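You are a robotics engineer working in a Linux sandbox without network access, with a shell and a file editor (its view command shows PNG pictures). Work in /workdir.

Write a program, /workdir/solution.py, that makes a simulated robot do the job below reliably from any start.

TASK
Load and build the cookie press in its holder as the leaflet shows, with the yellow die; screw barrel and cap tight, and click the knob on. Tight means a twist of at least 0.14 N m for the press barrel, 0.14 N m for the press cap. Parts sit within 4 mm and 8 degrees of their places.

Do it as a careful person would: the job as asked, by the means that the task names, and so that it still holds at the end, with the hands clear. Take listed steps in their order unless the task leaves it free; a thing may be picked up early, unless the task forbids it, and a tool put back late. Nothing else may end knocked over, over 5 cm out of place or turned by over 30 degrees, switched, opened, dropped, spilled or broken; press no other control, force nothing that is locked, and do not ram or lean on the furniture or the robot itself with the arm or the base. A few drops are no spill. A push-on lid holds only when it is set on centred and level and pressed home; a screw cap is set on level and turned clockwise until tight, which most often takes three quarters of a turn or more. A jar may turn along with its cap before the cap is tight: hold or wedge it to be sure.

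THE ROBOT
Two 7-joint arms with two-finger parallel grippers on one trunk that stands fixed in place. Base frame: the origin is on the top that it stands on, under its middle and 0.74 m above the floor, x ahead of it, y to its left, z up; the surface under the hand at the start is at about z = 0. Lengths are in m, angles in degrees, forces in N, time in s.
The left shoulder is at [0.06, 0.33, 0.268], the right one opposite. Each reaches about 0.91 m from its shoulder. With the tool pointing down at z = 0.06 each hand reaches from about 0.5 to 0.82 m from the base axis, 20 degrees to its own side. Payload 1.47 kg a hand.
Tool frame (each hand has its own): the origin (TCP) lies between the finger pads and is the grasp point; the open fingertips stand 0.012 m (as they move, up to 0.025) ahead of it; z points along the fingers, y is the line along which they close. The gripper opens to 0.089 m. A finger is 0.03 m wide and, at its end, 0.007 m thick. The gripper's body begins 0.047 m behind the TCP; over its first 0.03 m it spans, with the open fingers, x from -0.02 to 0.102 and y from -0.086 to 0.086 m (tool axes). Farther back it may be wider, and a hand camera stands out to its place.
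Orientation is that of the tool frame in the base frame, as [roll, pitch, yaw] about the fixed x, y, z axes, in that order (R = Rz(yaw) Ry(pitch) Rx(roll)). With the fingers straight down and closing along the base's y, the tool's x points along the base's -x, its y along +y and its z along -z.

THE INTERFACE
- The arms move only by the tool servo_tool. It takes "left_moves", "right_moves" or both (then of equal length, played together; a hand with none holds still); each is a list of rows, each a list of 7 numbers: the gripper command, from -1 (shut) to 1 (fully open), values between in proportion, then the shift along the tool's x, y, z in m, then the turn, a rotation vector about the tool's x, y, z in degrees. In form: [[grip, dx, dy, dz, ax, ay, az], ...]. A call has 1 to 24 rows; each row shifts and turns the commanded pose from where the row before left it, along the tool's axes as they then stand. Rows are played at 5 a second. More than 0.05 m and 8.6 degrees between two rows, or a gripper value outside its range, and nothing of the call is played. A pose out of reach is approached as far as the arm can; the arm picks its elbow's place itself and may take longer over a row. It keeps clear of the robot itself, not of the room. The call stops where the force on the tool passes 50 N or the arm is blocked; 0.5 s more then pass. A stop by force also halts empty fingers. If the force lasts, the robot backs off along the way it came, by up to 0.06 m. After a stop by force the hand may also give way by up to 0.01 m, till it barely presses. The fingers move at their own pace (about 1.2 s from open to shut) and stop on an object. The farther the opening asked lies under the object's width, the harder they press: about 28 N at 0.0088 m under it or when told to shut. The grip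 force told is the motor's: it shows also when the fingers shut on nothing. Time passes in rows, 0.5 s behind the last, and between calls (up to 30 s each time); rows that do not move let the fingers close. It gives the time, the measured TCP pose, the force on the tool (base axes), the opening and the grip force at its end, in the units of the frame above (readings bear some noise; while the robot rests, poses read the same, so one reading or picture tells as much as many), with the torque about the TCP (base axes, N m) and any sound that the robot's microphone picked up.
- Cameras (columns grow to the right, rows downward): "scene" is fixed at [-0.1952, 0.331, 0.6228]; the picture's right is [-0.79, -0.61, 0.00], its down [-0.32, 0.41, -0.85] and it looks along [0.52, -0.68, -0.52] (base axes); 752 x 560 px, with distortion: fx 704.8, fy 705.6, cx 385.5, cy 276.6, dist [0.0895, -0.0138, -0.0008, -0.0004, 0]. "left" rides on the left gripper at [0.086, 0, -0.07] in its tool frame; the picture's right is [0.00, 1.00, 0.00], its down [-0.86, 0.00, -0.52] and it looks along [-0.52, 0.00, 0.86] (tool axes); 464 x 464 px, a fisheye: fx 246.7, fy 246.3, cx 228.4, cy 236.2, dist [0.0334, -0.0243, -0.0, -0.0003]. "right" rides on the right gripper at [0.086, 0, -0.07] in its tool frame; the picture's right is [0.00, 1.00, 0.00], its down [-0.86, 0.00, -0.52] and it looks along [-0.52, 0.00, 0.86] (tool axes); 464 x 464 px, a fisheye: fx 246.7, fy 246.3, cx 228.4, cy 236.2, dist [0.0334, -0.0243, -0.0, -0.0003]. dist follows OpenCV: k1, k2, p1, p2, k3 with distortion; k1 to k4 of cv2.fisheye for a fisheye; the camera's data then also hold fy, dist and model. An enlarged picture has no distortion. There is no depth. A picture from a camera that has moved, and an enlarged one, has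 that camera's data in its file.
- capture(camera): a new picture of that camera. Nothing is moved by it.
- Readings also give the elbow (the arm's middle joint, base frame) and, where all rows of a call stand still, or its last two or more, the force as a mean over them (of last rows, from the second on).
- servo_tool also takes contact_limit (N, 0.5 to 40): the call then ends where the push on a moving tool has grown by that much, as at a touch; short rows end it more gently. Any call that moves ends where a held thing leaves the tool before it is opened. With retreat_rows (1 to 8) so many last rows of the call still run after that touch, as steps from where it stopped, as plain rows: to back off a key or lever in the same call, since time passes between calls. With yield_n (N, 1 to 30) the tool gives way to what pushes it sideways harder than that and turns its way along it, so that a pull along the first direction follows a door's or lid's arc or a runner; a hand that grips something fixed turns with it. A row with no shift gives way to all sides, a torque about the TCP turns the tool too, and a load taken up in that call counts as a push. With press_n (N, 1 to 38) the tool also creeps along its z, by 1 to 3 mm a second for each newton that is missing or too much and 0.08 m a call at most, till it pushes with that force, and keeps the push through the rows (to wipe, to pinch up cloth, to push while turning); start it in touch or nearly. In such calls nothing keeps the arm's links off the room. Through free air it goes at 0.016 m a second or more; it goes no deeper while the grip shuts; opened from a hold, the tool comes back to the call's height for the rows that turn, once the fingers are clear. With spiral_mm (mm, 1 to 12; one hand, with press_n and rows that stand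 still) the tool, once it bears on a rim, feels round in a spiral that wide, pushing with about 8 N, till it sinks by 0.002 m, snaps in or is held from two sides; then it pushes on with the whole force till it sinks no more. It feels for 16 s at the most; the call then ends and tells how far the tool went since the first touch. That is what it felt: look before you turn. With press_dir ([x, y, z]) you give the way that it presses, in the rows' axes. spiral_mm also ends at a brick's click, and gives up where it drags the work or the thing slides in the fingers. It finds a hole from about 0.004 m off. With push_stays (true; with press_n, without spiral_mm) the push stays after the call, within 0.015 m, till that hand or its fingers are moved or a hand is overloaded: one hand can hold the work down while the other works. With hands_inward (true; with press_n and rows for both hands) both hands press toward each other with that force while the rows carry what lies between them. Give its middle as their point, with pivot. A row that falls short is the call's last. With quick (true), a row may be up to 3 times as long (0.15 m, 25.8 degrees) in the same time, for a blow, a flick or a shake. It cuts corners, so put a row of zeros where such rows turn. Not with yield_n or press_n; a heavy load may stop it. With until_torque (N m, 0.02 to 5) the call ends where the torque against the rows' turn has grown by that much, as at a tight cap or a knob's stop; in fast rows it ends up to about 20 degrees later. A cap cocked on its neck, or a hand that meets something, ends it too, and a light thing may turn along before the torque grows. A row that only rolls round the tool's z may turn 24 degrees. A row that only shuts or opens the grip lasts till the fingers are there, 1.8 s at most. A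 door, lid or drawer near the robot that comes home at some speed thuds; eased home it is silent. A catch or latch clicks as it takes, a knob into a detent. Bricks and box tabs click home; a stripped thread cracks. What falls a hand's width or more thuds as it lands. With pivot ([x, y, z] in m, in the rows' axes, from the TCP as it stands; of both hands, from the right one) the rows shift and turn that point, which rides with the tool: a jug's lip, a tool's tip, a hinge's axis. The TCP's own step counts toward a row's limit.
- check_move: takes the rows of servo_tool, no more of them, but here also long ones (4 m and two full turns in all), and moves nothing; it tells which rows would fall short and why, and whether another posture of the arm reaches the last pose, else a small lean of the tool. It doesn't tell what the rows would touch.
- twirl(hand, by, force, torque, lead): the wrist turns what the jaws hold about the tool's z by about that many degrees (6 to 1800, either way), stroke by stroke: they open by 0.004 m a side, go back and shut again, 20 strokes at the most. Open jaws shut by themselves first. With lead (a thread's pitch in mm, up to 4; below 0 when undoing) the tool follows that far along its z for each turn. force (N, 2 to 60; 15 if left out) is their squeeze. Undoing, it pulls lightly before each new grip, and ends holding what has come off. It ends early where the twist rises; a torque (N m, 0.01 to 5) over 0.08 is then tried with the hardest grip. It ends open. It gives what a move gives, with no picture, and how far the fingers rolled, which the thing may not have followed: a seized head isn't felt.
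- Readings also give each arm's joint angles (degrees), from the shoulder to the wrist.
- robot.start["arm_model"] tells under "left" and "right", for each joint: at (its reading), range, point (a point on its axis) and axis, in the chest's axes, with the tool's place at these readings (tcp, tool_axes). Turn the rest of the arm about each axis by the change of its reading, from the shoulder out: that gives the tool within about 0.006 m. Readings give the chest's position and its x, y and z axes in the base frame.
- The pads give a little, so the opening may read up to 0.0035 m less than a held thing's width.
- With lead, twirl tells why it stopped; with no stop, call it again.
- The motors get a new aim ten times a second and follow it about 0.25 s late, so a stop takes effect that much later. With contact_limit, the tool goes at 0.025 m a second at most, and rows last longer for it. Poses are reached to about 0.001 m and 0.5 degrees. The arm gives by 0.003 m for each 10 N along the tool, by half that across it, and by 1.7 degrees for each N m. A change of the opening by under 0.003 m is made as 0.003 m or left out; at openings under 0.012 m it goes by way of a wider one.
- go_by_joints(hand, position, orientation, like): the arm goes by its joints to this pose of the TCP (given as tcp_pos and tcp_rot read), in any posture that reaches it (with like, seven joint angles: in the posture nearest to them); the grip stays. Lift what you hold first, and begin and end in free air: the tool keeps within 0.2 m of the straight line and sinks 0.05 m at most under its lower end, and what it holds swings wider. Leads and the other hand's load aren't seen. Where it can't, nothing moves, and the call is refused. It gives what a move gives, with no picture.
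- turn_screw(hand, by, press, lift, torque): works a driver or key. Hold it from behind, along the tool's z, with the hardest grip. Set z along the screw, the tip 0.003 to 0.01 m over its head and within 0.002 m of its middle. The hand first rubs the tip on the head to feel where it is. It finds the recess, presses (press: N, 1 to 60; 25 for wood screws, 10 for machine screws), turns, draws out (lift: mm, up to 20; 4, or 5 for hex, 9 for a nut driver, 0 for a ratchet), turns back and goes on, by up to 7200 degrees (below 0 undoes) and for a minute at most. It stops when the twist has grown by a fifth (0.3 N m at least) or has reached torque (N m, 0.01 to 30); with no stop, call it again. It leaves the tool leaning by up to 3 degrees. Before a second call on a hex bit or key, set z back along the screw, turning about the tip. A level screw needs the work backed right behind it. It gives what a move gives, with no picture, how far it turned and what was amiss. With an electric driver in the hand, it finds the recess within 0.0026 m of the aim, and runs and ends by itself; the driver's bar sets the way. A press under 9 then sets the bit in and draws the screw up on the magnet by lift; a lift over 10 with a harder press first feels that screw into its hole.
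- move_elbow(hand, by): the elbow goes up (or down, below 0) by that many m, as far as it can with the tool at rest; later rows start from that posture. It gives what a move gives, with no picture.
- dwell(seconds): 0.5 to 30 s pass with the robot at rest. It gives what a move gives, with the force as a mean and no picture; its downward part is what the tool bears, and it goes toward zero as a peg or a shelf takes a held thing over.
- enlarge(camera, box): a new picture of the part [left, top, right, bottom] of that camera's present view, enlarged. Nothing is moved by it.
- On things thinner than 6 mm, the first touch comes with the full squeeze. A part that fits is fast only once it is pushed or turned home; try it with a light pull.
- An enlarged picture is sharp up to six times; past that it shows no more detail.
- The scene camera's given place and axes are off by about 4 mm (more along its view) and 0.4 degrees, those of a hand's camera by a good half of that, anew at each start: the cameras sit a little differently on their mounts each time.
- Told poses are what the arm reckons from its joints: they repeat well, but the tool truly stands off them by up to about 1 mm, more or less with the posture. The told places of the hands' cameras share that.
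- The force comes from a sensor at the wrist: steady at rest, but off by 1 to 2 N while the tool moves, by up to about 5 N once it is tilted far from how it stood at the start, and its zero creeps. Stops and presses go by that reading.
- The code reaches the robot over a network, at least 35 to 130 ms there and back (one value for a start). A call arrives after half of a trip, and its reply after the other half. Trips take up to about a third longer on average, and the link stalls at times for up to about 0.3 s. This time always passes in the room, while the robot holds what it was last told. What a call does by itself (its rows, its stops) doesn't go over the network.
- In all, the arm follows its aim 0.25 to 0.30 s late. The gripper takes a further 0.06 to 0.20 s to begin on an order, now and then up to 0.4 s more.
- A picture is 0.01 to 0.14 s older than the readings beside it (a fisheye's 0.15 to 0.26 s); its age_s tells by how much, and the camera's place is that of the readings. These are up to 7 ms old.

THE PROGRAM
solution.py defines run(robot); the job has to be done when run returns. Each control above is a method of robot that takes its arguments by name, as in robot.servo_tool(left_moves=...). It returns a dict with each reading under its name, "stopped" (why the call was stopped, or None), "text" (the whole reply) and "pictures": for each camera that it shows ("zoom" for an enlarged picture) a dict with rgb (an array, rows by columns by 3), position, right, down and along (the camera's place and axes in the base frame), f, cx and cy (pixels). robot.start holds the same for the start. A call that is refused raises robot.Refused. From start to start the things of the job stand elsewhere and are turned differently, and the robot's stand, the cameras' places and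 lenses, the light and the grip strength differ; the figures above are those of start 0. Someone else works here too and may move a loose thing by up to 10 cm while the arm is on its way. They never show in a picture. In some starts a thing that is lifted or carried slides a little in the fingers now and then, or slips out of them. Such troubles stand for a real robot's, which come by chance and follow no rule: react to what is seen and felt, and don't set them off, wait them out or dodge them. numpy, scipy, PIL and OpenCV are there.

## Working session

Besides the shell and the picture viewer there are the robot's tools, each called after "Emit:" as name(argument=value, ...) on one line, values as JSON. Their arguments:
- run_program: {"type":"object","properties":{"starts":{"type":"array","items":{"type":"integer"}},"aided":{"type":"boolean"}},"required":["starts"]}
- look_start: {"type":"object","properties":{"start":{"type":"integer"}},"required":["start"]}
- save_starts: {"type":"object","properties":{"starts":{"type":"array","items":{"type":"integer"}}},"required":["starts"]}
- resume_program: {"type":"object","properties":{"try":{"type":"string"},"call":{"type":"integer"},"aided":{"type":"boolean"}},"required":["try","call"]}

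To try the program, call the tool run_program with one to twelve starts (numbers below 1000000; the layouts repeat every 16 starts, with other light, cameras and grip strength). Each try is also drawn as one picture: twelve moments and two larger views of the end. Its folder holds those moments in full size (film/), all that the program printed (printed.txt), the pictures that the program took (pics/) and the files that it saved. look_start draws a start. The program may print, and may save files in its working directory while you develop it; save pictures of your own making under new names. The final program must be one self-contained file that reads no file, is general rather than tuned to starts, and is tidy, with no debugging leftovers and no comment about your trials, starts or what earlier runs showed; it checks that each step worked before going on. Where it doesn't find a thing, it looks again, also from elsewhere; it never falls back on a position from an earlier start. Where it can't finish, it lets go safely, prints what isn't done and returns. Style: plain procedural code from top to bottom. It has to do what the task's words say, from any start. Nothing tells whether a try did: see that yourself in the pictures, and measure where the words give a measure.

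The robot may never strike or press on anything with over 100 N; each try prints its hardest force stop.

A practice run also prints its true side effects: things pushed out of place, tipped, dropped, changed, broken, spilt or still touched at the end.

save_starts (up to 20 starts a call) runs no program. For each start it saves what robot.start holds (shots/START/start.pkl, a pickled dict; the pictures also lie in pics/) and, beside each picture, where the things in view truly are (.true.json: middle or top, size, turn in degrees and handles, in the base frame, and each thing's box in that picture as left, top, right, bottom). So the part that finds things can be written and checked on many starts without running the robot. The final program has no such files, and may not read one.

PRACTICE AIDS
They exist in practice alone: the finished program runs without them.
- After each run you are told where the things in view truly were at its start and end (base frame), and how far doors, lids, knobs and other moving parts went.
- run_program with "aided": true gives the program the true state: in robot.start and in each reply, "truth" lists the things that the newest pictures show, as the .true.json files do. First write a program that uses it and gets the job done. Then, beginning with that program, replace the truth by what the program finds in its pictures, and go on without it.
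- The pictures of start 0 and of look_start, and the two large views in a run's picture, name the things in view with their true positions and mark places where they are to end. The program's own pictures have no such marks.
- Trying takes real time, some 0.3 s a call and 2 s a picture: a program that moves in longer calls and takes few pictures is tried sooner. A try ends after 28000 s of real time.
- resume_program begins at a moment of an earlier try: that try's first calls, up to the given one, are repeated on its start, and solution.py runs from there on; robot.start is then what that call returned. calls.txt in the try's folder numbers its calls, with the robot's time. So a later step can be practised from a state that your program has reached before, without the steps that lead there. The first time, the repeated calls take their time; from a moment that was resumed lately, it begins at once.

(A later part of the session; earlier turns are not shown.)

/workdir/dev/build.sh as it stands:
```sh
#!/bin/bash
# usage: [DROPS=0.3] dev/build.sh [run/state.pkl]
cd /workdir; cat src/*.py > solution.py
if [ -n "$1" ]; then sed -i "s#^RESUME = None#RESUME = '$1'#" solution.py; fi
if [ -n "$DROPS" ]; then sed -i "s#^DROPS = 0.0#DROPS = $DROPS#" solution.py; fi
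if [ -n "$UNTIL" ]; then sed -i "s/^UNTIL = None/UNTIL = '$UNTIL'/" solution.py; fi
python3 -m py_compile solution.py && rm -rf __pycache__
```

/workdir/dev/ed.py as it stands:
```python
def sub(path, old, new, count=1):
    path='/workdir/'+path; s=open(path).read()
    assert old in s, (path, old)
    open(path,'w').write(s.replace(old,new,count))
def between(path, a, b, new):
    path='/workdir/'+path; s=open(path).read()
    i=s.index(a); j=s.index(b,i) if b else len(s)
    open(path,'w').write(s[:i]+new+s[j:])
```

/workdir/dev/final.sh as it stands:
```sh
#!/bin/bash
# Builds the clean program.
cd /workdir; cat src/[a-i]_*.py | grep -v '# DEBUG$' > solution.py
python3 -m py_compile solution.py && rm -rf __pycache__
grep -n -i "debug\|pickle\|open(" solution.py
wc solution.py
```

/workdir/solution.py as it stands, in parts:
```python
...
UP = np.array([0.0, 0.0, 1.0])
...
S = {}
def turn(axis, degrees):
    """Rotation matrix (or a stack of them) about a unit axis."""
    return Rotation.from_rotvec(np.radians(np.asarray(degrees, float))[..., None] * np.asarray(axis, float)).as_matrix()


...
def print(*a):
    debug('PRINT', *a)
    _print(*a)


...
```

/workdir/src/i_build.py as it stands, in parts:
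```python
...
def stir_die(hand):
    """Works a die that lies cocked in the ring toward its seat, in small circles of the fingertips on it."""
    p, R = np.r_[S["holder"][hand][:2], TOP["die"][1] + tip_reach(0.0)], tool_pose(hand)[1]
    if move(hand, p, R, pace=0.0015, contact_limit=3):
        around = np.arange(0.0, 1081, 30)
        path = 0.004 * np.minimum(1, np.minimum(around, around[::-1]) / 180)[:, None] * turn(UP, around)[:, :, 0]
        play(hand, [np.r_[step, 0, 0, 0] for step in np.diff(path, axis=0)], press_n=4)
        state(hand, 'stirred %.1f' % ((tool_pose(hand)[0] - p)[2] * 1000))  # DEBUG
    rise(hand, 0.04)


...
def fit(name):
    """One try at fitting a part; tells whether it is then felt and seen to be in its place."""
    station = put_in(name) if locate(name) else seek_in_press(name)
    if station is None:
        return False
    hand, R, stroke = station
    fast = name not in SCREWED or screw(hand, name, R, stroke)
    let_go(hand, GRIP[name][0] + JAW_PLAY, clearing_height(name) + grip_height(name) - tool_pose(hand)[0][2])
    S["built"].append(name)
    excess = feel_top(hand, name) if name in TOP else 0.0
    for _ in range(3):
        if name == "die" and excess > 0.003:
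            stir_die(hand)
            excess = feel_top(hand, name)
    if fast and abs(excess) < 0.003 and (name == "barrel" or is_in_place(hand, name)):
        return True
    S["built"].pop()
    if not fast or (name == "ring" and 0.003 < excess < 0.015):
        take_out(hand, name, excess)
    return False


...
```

```bash
cd /workdir; for s in 320 321 322 323 324 325 326 328; do echo == $s; sed -n '/INJECTED/,$p' runs/049_start$s/log.txt | grep -v "Looking\|things\|====\|Traceback\|File\|^  \|Runtime\|^$\|TROUBLE\|PRINT\|score" | sed 's/yaw [-0-9.]* //; s/Tz.*\(w 0\)/\1/' | cut -c1-130 | head -16; done
```

```text
== 320
[122] INJECTED DROP die [ 327. -189.   63.]
[127] lowered die to 26.0 r [0.3272, -0.1896, 0.0528] F [0.1, -0.3, -0.3] w 0.0 22.4  
[210] felt die 8.0 l [0.3288, -0.1901, 0.0563] F [0.3, 0.3, 1.9] w 0.0 22.2 stopped in row 24 (left hand): the force 
[215] stirred -0.1 l [0.3266, -0.189, 0.0482] F [-0.5, 0.0, 3.8] w 0.0 21.8  
[220] felt die 0.2 l [0.3284, -0.1892, 0.0485] F [0.6, -0.3, 1.4] w 0.0 22.5 stopped in row 6 (left hand): the force  
[224] in place die 1.00
[224]    truth place die error [-1.1  0.7  0. ] tilt 0 
== 321
[142] INJECTED DROP die [ 328. -191.   63.]
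[143] lowered die to 26.6 l [0.3283, -0.1905, 0.0534] F [-0.5, -0.2, 0.1] w 0.0 21.5  
[229] felt die -0.2 r [0.3278, -0.1907, 0.0481] F [-0.2, -0.5, -0.6] w 0.0 20.2 stopped in row 5 (right hand): the force 
[233] in place die 1.00
[233]    truth place die error [-0.7 -0.2  0. ] tilt 0 
== 322
[139] INJECTED DROP die [ 327. -291.   63.]
[144] lowered die to 31.4 r [0.3273, -0.2904, 0.0582] F [0.1, 0.1, -0.1] w 0.0 22.3 stopped in row 16 (right hand): the forc 
[224] felt die 7.3 l [0.3288, -0.2901, 0.0556] F [-0.1, 0.2, 1.0] w 0.0 22.1 stopped in row 24 (left hand): the force 
[229] stirred 3.8 l [0.326, -0.2909, 0.0521] F [-1.7, -1.0, 3.8] w 0.0 22.3  
[234] felt die 5.0 l [0.3286, -0.2901, 0.0533] F [-0.2, -0.1, 1.2] w 0.0 23.2 stopped in row 3 (left hand): the force  
[239] stirred 3.7 l [0.326, -0.2901, 0.052] F [-3.6, 2.0, 5.9] w 0.0 22.6  
[244] felt die 4.4 l [0.3282, -0.2907, 0.0527] F [-0.1, 0.3, 0.6] w 0.0 23.1 stopped in row 3 (left hand): the force  
[249] stirred 3.8 l [0.3263, -0.2906, 0.0521] F [-3.1, 2.5, 6.0] w 0.0 22.7  
[254] felt die 4.5 l [0.3284, -0.2904, 0.0528] F [0.0, 0.2, 0.8] w 0.0 22.9 stopped in row 3 (left hand): the force  
[334] felt die 6.3 r [0.3277, -0.2903, 0.0546] F [-0.5, 0.1, 0.1] w 0.0 23.4 stopped in row 24 (right hand): the forc 
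[339] stirred 3.7 r [0.328, -0.2902, 0.052] F [-0.6, 1.5, 2.9] w 0.0 22.5  
[344] felt die 3.6 r [0.3277, -0.2899, 0.0519] F [-0.5, 0.2, 0.5] w 0.0 22.5 stopped in row 2 (right hand): the force 
[349] stirred 3.9 r [0.328, -0.2899, 0.0522] F [0.4, -0.1, 2.9] w 0.0 22.6  
[354] felt die 3.3 r [0.3272, -0.2906, 0.0516] F [-0.6, 0.2, 0.2] w 0.0 22.3 stopped in row 2 (right hand): the force 
[359] stirred 3.6 r [0.3271, -0.2902, 0.0519] F [-1.5, 0.4, 4.1] w 0.0 22.9  
[364] felt die 3.5 r [0.3274, -0.2901, 0.0518] F [-0.8, 0.0, 0.4] w 0.0 22.4 stopped in row 2 (right hand): the force 
== 323
[101] INJECTED DROP die [ 327. -291.  108.]
[183] felt die 6.3 l [0.3279, -0.291, 0.0546] F [0.1, 0.0, 0.2] w 0.0 22.2 stopped in row 24 (left hand): the force 
[188] stirred 4.3 l [0.3282, -0.291, 0.0526] F [0.8, 0.5, 5.5] w 0.0 22.5  
[193] felt die 4.7 l [0.3281, -0.2908, 0.053] F [0.0, 0.5, 0.8] w 0.0 22.7 stopped in row 3 (left hand): the force  
[198] stirred 4.6 l [0.3277, -0.2903, 0.0529] F [0.9, -0.9, 4.6] w 0.0 22.6  
[203] felt die 4.4 l [0.3287, -0.2908, 0.0527] F [-0.4, 0.6, 1.0] w 0.0 22.9 stopped in row 3 (left hand): the force  
[208] stirred 4.4 l [0.3281, -0.2901, 0.0527] F [0.4, -0.1, 5.0] w 0.0 22.2  
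[213] felt die 4.4 l [0.3283, -0.2912, 0.0527] F [-0.3, 0.3, 1.2] w 0.0 23.1 stopped in row 3 (left hand): the force  
[262] pick die left lean -0 [ 39.   4.   0. 129.  -0.  47. 159.]
[265]    truth inspect die error [ 70.5 125.3   0. ] tilt 0 
[344] felt die 5.5 r [0.3273, -0.2913, 0.0538] F [-0.2, -0.3, 0.1] w 0.0 22.6 stopped in row 24 (right hand): the forc 
[349] stirred 4.1 r [0.328, -0.291, 0.0524] F [1.7, -1.4, 2.7] w 0.0 23.0  
[354] felt die 4.2 r [0.327, -0.2913, 0.0525] F [0.1, -0.1, 0.2] w 0.0 23.0 stopped in row 2 (right hand): the force 
[359] stirred 3.8 r [0.3287, -0.2912, 0.0521] F [2.6, -1.5, 3.9] w 0.0 22.7  
[364] felt die 4.3 r [0.3273, -0.2908, 0.0526] F [-0.3, -0.2, 0.5] w 0.0 22.7 stopped in row 2 (right hand): the force 
[369] stirred 3.7 r [0.3276, -0.2915, 0.052] F [-0.9, -1.9, 6.2] w 0.0 22.7  
== 324
[101] INJECTED DROP die [ 328. -191.  109.]
[186] felt die -7.0 l [0.3288, -0.1901, 0.0413] F [-0.1, 0.2, 0.4] w 0.0 19.8  
[271] felt die -6.0 r [0.3283, -0.1911, 0.0423] F [0.0, -0.1, -0.1] w 0.0 20.9  
[356] felt die -7.8 l [0.3286, -0.1894, 0.0405] F [0.5, -0.1, 0.5] w 0.0 22.8  
== 325
[133] INJECTED DROP die [ 328. -191.  109.]
[220] felt die 7.7 r [0.3283, -0.1906, 0.056] F [-0.6, -0.1, 0.9] w 0.0 22.7 stopped in row 24 (right hand): the forc 
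[225] stirred 3.6 r [0.3271, -0.1905, 0.0519] F [0.3, 0.0, 2.9] w 0.0 22.3  
[230] felt die 3.7 r [0.328, -0.1906, 0.052] F [-0.8, -0.4, 1.0] w 0.0 22.7 stopped in row 3 (right hand): the force 
[234] STOPPED servo_tool stopped in row 12 (right hand): the force on the tool passed its limit at 50 N (the readings are from aft
[234] stirred 4.6 r [0.3316, -0.1912, 0.0529] F [-0.5, -0.1, 0.6] w 0.0 0.2 stopped in row 12 (right hand): the forc 
[238] felt die 3.9 r [0.3276, -0.1901, 0.0522] F [-0.5, -0.2, 1.4] w 0.0 0.1 stopped in row 24 (right hand): the forc 
[243] stirred 0.3 r [0.3292, -0.1906, 0.0486] F [0.5, -1.0, 4.9] w 0.0 0.1  
[248] felt die 0.3 r [0.3283, -0.1896, 0.0486] F [-0.5, -0.3, 0.9] w 0.0 0.1 stopped in row 5 (right hand): the force 
[252] in place die 1.00
[252]    truth place die error [-0.5  0.6  0. ] tilt 0 
== 326
[118] INJECTED DROP die [ 277. -140.  109.]
[207] felt die 8.7 l [0.2782, -0.14, 0.057] F [0.4, 0.0, 0.0] w 0.0 19.8 stopped in row 23 (left hand): the force 
[212] stirred 6.9 l [0.2766, -0.1398, 0.0552] F [-1.3, 0.5, 4.1] w 0.0 20.4  
[216] felt die 6.6 l [0.2776, -0.1404, 0.0549] F [-0.1, 0.4, 0.3] w 0.0 21.0 stopped in row 24 (left hand): the force 
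[224] felt die -0.3 l [0.2778, -0.1395, 0.048] F [-0.3, 0.2, -0.2] w 0.0 20.5 stopped in row 5 (left hand): the force  
[228] in place die 1.00
[228]    truth place die error [-0.2  1.4  0. ] tilt 180 
== 328
[121] INJECTED DROP die [ 229. -190.  109.]
[171] pick die left lean -0 [ 36. -24.  -0. 157.  -0.  47. 156.]
[175]    truth inspect die error [ 70.4 124.9   0. ] tilt 0 
[257] felt die 0.2 r [0.2294, -0.1903, 0.0485] F [-0.3, 0.2, 0.6] w 0.0 17.1 stopped in row 5 (right hand): the force 
[261] in place die 1.00
[261]    truth place die error [ 1.1 -1.4  0. ] tilt 0 
```

```bash
cd /workdir; python3 - <<'E'
exec(open('/workdir/dev/ed.py').read())
sub('src/i_build.py','''np.diff(path, axis=0)], press_n=4)''','''np.diff(path, axis=0)], press_n=4, contact_limit=12)''')
sub('src/i_build.py','''    for _ in range(3):
        if name == "die" and excess > 0.003:''','''    for _ in range(6):
        if name == "die" and excess > 0.002:''')
E
UNTIL=die dev/build.sh; for f in runs/04[2-8]*/log.txt; do awk -v f=$f '/INJECTED/{inj=NR} /has slipped out/{ if (!(inj && NR-inj<6)) print f, prev, $0 } {prev=substr($0,1,60)}' $f; done | sed 's#runs/##; s#/log.txt##' | cut -c1-140
```

```text
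042_start102 [443] STOPPED go_by_joints stopped (right hand): the held th [446] PRINT The knob has slipped out
042_start105 [120] STOPPED servo_tool stopped in row 1 (right hand): the  [120] PRINT The ring has slipped out
042_start105 [222] STOPPED servo_tool stopped in row 5 (left hand): the h [223] PRINT The die has slipped out
042_start109 [337] STOPPED servo_tool stopped in row 5 (right hand): the  [338] PRINT The cap has slipped out
043_start0 [227] STOPPED servo_tool stopped in row 5 (left hand): the h [228] PRINT The barrel has slipped out
043_start12 [139] STOPPED servo_tool stopped in row 5 (left hand): the h [140] PRINT The barrel has slipped out
043_start2 [167] STOPPED servo_tool stopped in row 5 (right hand): the  [168] PRINT The barrel has slipped out
045_start202 [561] gripped r [0.2664, -0.235, 0.0295] yaw -60.1 F [0.5, 0 [565] PRINT The knob has slipped out
045_start206 [75] STOPPED go_by_joints stopped (left hand): the held thin [75] PRINT The ring has slipped out
045_start206 [181] STOPPED go_by_joints stopped (left hand): the held thi [184] PRINT The ring has slipped out
045_start206 [240] STOPPED go_by_joints stopped (left hand): the held thi [246] PRINT The ring has slipped out
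045_start206 [348] set down -1.9 r [0.2771, -0.2528, 0.0275] yaw -79.6 F  [348] PRINT The ring has slipped out
045_start207 [94] STOPPED go_by_joints stopped (left hand): the held thin [94] PRINT The ring has slipped out
048_start322 [94] STOPPED servo_tool stopped in row 5 (left hand): the he [95] PRINT The ring has slipped out
048_start323 [168] STOPPED go_by_joints stopped (left hand): the held thi [168] PRINT The barrel has slipped out
048_start326 [323] STOPPED go_by_joints stopped (left hand): the held thi [331] PRINT The vanilla has slipped out
048_start332 [190] STOPPED servo_tool stopped in row 5 (left hand): the h [191] PRINT The barrel has slipped out
048_start332 [540] STOPPED servo_tool stopped in row 5 (left hand): the h [541] PRINT The piston has slipped out
048_start334 [208] STOPPED go_by_joints stopped (right hand): the held th [208] PRINT The barrel has slipped out
048_start334 [375] STOPPED servo_tool stopped in row 5 (right hand): the  [384] PRINT The cocoa has slipped out
048_start334 [545] STOPPED servo_tool stopped in row 5 (right hand): the  [546] PRINT The cap has slipped out
```

Emit:
run_program(starts=[322,323,325,326], aided=true)

```text
start 322: the program ran to its end; ended at 335 s after 217 calls; force stops 0; side effects: none; picture: runs/050_start322/film.png
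truly, at the start (base frame, m): press ring middle [0.16, -0.442, 0.011], turned -18.0 degrees; press die middle [0.283, -0.394, 0.004], turned 157.0 degrees; cocoa dough middle [0.43, -0.28, 0.014], turned -14.0 degrees; vanilla dough middle [0.359, -0.458, 0.014], turned 14.0 degrees; press piston middle [0.142, -0.259, 0.035], turned 35.0 degrees; press barrel middle [0.417, -0.182, 0.022], turned 83.0 degrees; press cap middle [0.389, -0.56, 0.008], turned 155.0 degrees; press knob middle [0.419, -0.378, 0.012], turned 19.0 degrees; round mould cup middle [0.408, 0.045, 0.015], turned -90.0 degrees; hexagon mould cup middle [0.328, 0.045, 0.015], turned -106.0 degrees; press die middle [0.343, -0.09, 0.004], turned -90.0 degrees; mould button middle [0.438, 0.13, 0.008], turned -90.0 degrees; press die middle [0.258, -0.09, 0.004], turned -90.0 degrees; square mould cup middle [0.248, 0.053, 0.015], turned -98.0 degrees; leaflet middle [0.614, -0.295, 0.133], turned -90.0 degrees; leaflet middle [0.622, 0.24, 0.133], turned -90.0 degrees
truly, at the end (base frame, m): press ring middle [0.328, -0.291, 0.023], turned 90.0 degrees; press die middle [0.328, -0.291, 0.02], turned 143.0 degrees; cocoa dough middle [0.43, -0.28, 0.014], turned -14.0 degrees; vanilla dough middle [0.359, -0.458, 0.014], turned 14.0 degrees; press piston middle [0.142, -0.259, 0.035], turned 35.0 degrees; press barrel middle [0.417, -0.182, 0.022], turned 83.0 degrees; press cap middle [0.389, -0.56, 0.008], turned 155.0 degrees; press knob middle [0.419, -0.378, 0.012], turned 19.0 degrees; press die middle [0.258, -0.09, 0.004], turned -90.0 degrees; press die middle [0.343, -0.09, 0.004], turned -90.0 degrees; hexagon mould cup middle [0.328, 0.045, 0.015], turned -106.0 degrees;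 square mould cup middle [0.248, 0.053, 0.015], turned -98.0 degrees; round mould cup middle [0.408, 0.045, 0.015], turned -90.0 degrees; leaflet middle [0.614, -0.295, 0.133], turned -90.0 degrees; mould button middle [0.243, 0.112, 0.008], turned -90.0 degrees; mould button middle [0.438, 0.13, 0.008], turned -90.0 degrees
The die has slipped out
Looking for the die
Looking for the die
Looking for the die
Had to stop: until
Not fitted: barrel, cocoa, vanilla, piston, cap, knob

start 323: the program ran to its end; ended at 466 s after 321 calls; force stops 0; side effects: none; picture: runs/050_start323/film.png
truly, at the start (base frame, m): press ring middle [0.361, -0.457, 0.011], turned 60.0 degrees; press die middle [0.42, -0.227, 0.004], turned -25.0 degrees; cocoa dough middle [0.197, -0.366, 0.014], turned 43.0 degrees; vanilla dough middle [0.466, -0.484, 0.014], turned 154.0 degrees; press piston middle [0.274, -0.413, 0.035], turned 18.0 degrees; press barrel middle [0.44, -0.35, 0.022], turned -164.0 degrees; press cap middle [0.315, -0.176, 0.008], turned -60.0 degrees; press knob middle [0.134, -0.427, 0.012], turned -107.0 degrees; round mould cup middle [0.408, 0.045, 0.015], turned -90.0 degrees; press die middle [0.343, -0.09, 0.004], turned -90.0 degrees; hexagon mould cup middle [0.328, 0.045, 0.015], turned -106.0 degrees; mould button middle [0.438, 0.13, 0.008], turned -90.0 degrees; press die middle [0.258, -0.09, 0.004], turned -90.0 degrees; leaflet middle [0.622, -0.29, 0.133], turned -90.0 degrees; square mould cup middle [0.248, 0.053, 0.015], turned -98.0 degrees; mould button middle [0.243, 0.112, 0.008], turned -90.0 degrees
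truly, at the end (base frame, m): press ring middle [0.328, -0.29, 0.023], turned 90.0 degrees; press die middle [0.328, -0.29, 0.02], turned -39.0 degrees; cocoa dough middle [0.197, -0.366, 0.014], turned 43.0 degrees; press piston middle [0.274, -0.413, 0.035], turned 18.0 degrees; press barrel middle [0.44, -0.35, 0.022], turned -164.0 degrees; press cap middle [0.315, -0.176, 0.008], turned -60.0 degrees; press knob middle [0.134, -0.427, 0.012], turned -107.0 degrees; press die middle [0.343, -0.09, 0.004], turned -90.0 degrees; press die middle [0.258, -0.09, 0.004], turned -90.0 degrees; hexagon mould cup middle [0.328, 0.045, 0.015], turned -106.0 degrees; square mould cup middle [0.248, 0.053, 0.015], turned -98.0 degrees; round mould cup middle [0.408, 0.045, 0.015], turned -90.0 degrees; leaflet middle [0.622, -0.29, 0.133], turned -90.0 degrees; leaflet middle [0.622, 0.24, 0.133], turned -90.0 degrees; mould button middle [0.243, 0.112, 0.008], turned -90.0 degrees; mould spring middle [0.243, 0.23, 0.01], turned -90.0 degrees
The die has slipped out
Looking for the die
Looking for the die
Looking for the die
Looking for the die
Looking for the die
Looking for the die
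Looking for the die
Looking for the die
Had to stop: until
Not fitted: barrel, cocoa, vanilla, piston, cap, knob

start 325: the program ran to its end; ended at 572 s after 362 calls; force stops 0; side effects: none; picture: runs/050_start325/film.png
truly, at the start (base frame, m): press ring middle [0.189, -0.07, 0.011], turned -123.0 degrees; press die middle [0.181, -0.31, 0.004], turned 64.0 degrees; cocoa dough middle [0.458, -0.259, 0.014], turned 133.0 degrees; vanilla dough middle [0.279, -0.399, 0.014], turned -164.0 degrees; press piston middle [0.452, -0.331, 0.035], turned -34.0 degrees; press barrel middle [0.301, -0.072, 0.022], turned 72.0 degrees; press cap middle [0.358, -0.43, 0.008], turned -169.0 degrees; press knob middle [0.441, -0.038, 0.012], turned -160.0 degrees; leaflet middle [0.603, -0.192, 0.133], turned -90.0 degrees; round mould cup middle [0.408, 0.145, 0.015], turned -90.0 degrees; press die middle [0.343, 0.01, 0.004], turned -90.0 degrees; hexagon mould cup middle [0.328, 0.145, 0.015], turned -106.0 degrees; mould button middle [0.438, 0.23, 0.008], turned -90.0 degrees; press die middle [0.258, 0.01, 0.004], turned -90.0 degrees; leaflet middle [0.622, 0.34, 0.133], turned -90.0 degrees; square mould cup middle [0.248, 0.153, 0.015], turned -98.0 degrees
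truly, at the end (base frame, m): press ring middle [0.328, -0.19, 0.023], turned -150.0 degrees; press die middle [0.328, -0.19, 0.02], turned -11.0 degrees; cocoa dough middle [0.458, -0.259, 0.014], turned 133.0 degrees; vanilla dough middle [0.279, -0.399, 0.014], turned -164.0 degrees; press piston middle [0.452, -0.331, 0.035], turned -34.0 degrees; press barrel middle [0.301, -0.072, 0.022], turned 72.0 degrees; press cap middle [0.358, -0.43, 0.008], turned -169.0 degrees; press knob middle [0.441, -0.038, 0.012], turned -160.0 degrees; leaflet middle [0.603, -0.192, 0.133], turned -90.0 degrees; press die middle [0.343, 0.01, 0.004], turned -90.0 degrees; press die middle [0.258, 0.01, 0.004], turned -90.0 degrees; hexagon mould cup middle [0.328, 0.145, 0.015], turned -106.0 degrees; round mould cup middle [0.408, 0.145, 0.015], turned -90.0 degrees; square mould cup middle [0.248, 0.153, 0.015], turned -98.0 degrees
The die has slipped out
Looking for the die
Looking for the die
Looking for the die
Looking for the die
Looking for the die
Looking for the die
Had to stop: until
Not fitted: barrel, cocoa, vanilla, piston, cap, knob

start 326: the program ran to its end; ended at 306 s after 198 calls; force stops 0; side effects: none; picture: runs/050_start326/film.png
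truly, at the start (base frame, m): press ring middle [0.376, 0.081, 0.011], turned -56.0 degrees; press die middle [0.246, -0.017, 0.004], turned 32.0 degrees; cocoa dough middle [0.141, -0.128, 0.014], turned 84.0 degrees; vanilla dough middle [0.275, -0.44, 0.014], turned -123.0 degrees; press piston middle [0.357, -0.309, 0.035], turned 135.0 degrees; press barrel middle [0.393, -0.225, 0.022], turned -149.0 degrees; press cap middle [0.405, -0.127, 0.008], turned 128.0 degrees; press knob middle [0.337, 0.0, 0.012], turned 51.0 degrees; leaflet middle [0.572, -0.14, 0.133], turned -90.0 degrees; round mould cup middle [0.358, 0.195, 0.015], turned -90.0 degrees; press die middle [0.293, 0.06, 0.004], turned -90.0 degrees; hexagon mould cup middle [0.278, 0.195, 0.015], turned -106.0 degrees; mould button middle [0.388, 0.28, 0.008], turned -90.0 degrees; press die middle [0.208, 0.06, 0.004], turned -90.0 degrees; leaflet middle [0.572, 0.39, 0.133], turned -90.0 degrees; square mould cup middle [0.198, 0.203, 0.015], turned -98.0 degrees
truly, at the end (base frame, m): press ring middle [0.279, -0.14, 0.023], turned -90.0 degrees; press die middle [0.279, -0.14, 0.02], turned -29.0 degrees; cocoa dough middle [0.141, -0.128, 0.014], turned 84.0 degrees; vanilla dough middle [0.275, -0.44, 0.014], turned -123.0 degrees; press piston middle [0.357, -0.309, 0.035], turned 135.0 degrees; press barrel middle [0.393, -0.225, 0.022], turned -149.0 degrees; press cap middle [0.405, -0.127, 0.008], turned 128.0 degrees; press knob middle [0.337, 0.0, 0.012], turned 51.0 degrees; press die middle [0.208, 0.06, 0.004], turned -90.0 degrees; press die middle [0.293, 0.06, 0.004], turned -90.0 degrees; leaflet middle [0.572, -0.14, 0.133], turned -90.0 degrees; hexagon mould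 cup middle [0.278, 0.195, 0.015], turned -106.0 degrees; square mould cup middle [0.198, 0.203, 0.015], turned -98.0 degrees; round mould cup middle [0.358, 0.195, 0.015], turned -90.0 degrees
The die has slipped out
Looking for the die
Looking for the die
Looking for the die
Had to stop: until
Not fitted: barrel, cocoa, vanilla, piston, cap, knob
```

```bash
cd /workdir; for s in 322 323 325 326; do echo == $s; sed -n '/INJECTED/,$p' runs/050_start$s/log.txt | grep "felt\|stirred\|STOPPED\|pick\|inspect" | sed 's/yaw [-0-9.]* //; s/Tz.*\(w 0\)/\1/' | cut -c1-150 | head -24; done
```

```text
== 322
[213] felt die 0.0 l [0.3286, -0.291, 0.0483] F [-0.3, 0.4, 0.6] w 0.0 21.8 stopped in row 6 (left hand): the force  
== 323
[155] pick die right lean -0 [ 47.  15.   0. 115.  -0.  50. 107.]
[159] inspect die score 0.77 support 0.48 [401.2  53.3   4. ] up 1.0
[159] inspect die score 0.77 support 0.48 [401.2  53.3   4. ] up 1.0
[159]    truth inspect die error [ 58.2 143.3   0. ] tilt 0 
[233] pick die left lean -0 [ 39.   4.   0. 129.  -0.  47. 159.]
[237] inspect die score 0.80 support 0.57 [413.8  35.2   4. ] up 1.0
[237] inspect die score 0.80 support 0.57 [413.8  35.2   4. ] up 1.0
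[237]    truth inspect die error [ 70.8 125.2   0. ] tilt 0 
[317] felt die 0.0 r [0.3275, -0.291, 0.0483] F [-0.5, -0.1, 0.9] w 0.0 21.4 stopped in row 6 (right hand): the force 
== 325
[217] felt die 6.7 r [0.3276, -0.1899, 0.055] F [-0.6, -0.3, 0.8] w 0.0 20.4 stopped in row 24 (right hand): the forc 
[221] stirred 5.5 r [0.3251, -0.1884, 0.0538] F [-0.7, 0.1, 2.0] w 0.0 20.2 stopped in row 10 (right hand): the forc 
[225] felt die 6.1 r [0.3268, -0.1909, 0.0544] F [-0.6, -0.2, 1.2] w 0.0 20.1 stopped in row 24 (right hand): the forc 
[229] stirred 4.8 r [0.3241, -0.1891, 0.0531] F [-1.7, -0.4, 1.8] w 0.0 20.5 stopped in row 11 (right hand): the forc 
[233] felt die 5.8 r [0.3271, -0.191, 0.0541] F [-0.6, 0.0, 0.5] w 0.0 20.4 stopped in row 24 (right hand): the forc 
[237] stirred 6.0 r [0.3262, -0.1871, 0.0543] F [-0.8, 0.5, 2.1] w 0.0 20.4 stopped in row 9 (right hand): the force 
[241] felt die 6.5 r [0.3285, -0.1903, 0.0548] F [-0.7, -0.3, 0.8] w 0.0 20.8 stopped in row 24 (right hand): the forc 
[245] stirred 5.8 r [0.3264, -0.188, 0.0541] F [-0.4, 0.2, 2.2] w 0.0 20.6 stopped in row 9 (right hand): the force 
[249] felt die 6.6 r [0.329, -0.1899, 0.0549] F [-0.6, 0.0, 1.1] w 0.0 20.6 stopped in row 24 (right hand): the forc 
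[253] stirred 4.3 r [0.3259, -0.188, 0.0526] F [-0.4, 0.0, 1.8] w 0.0 21.0 stopped in row 8 (right hand): the force 
[257] felt die 4.7 r [0.3286, -0.1903, 0.053] F [-0.4, -0.4, 1.1] w 0.0 20.5 stopped in row 24 (right hand): the forc 
[261] stirred 4.1 r [0.3256, -0.1887, 0.0524] F [-0.5, 0.4, 1.7] w 0.0 20.7 stopped in row 9 (right hand): the force 
[265] felt die 4.6 r [0.3279, -0.1903, 0.0529] F [-0.9, -0.4, 2.2] w 0.0 20.6 stopped in row 24 (right hand): the forc 
[348] felt die 6.3 l [0.328, -0.1906, 0.0546] F [0.2, 0.3, 1.0] w 0.0 21.4 stopped in row 24 (left hand): the force 
[353] stirred -0.1 l [0.3269, -0.1899, 0.0482] F [-1.1, -0.1, 4.8] w 0.0 21.3  
[358] felt die -0.3 l [0.3277, -0.1902, 0.048] F [0.1, 0.1, 0.7] w 0.0 20.5 stopped in row 5 (left hand): the force  
== 326
[194] felt die -0.4 l [0.2783, -0.1393, 0.0479] F [-0.2, 0.1, 0.3] w 0.0 18.9 stopped in row 5 (left hand): the force  
```

```bash
cd /workdir; python3 - <<'E'
exec(open('/workdir/dev/ed.py').read())
sub('src/i_build.py','''        around = np.arange(0.0, 1081, 30)
        path = 0.004 * np.minimum(1, np.minimum(around, around[::-1]) / 180)[:, None] * turn(UP, around)[:, :, 0]
''','''        around = np.arange(0.0, 1081, 30)
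        radius = 0.004 * np.minimum(1, np.minimum(around, around[::-1]) / 120)
        path = radius[:, None] * turn(UP, around + S["random"].uniform(0, 360))[:, :, 0]
''')
E
dev/final.sh; awk 'length>120' solution.py; python3 - <<'E'
import sys; sys.path.insert(0,'/workdir')
exec(open('/workdir/solution.py').read())
S['random']=np.random.default_rng(0)
around = np.arange(0.0, 1081, 30)
radius = 0.004 * np.minimum(1, np.minimum(around, around[::-1]) / 120)
path = radius[:, None] * turn(UP, around + S["random"].uniform(0, 360))[:, :, 0]
print(np.abs(np.diff(path,axis=0)).max(), np.diff(path,axis=0).sum(0))
E
cp solution.py dev/final_051.py
```

```text
 1957 11946 91852 solution.py
0.002064707200746937 [-1.19262239e-18  0.00000000e+00  0.00000000e+00]
```

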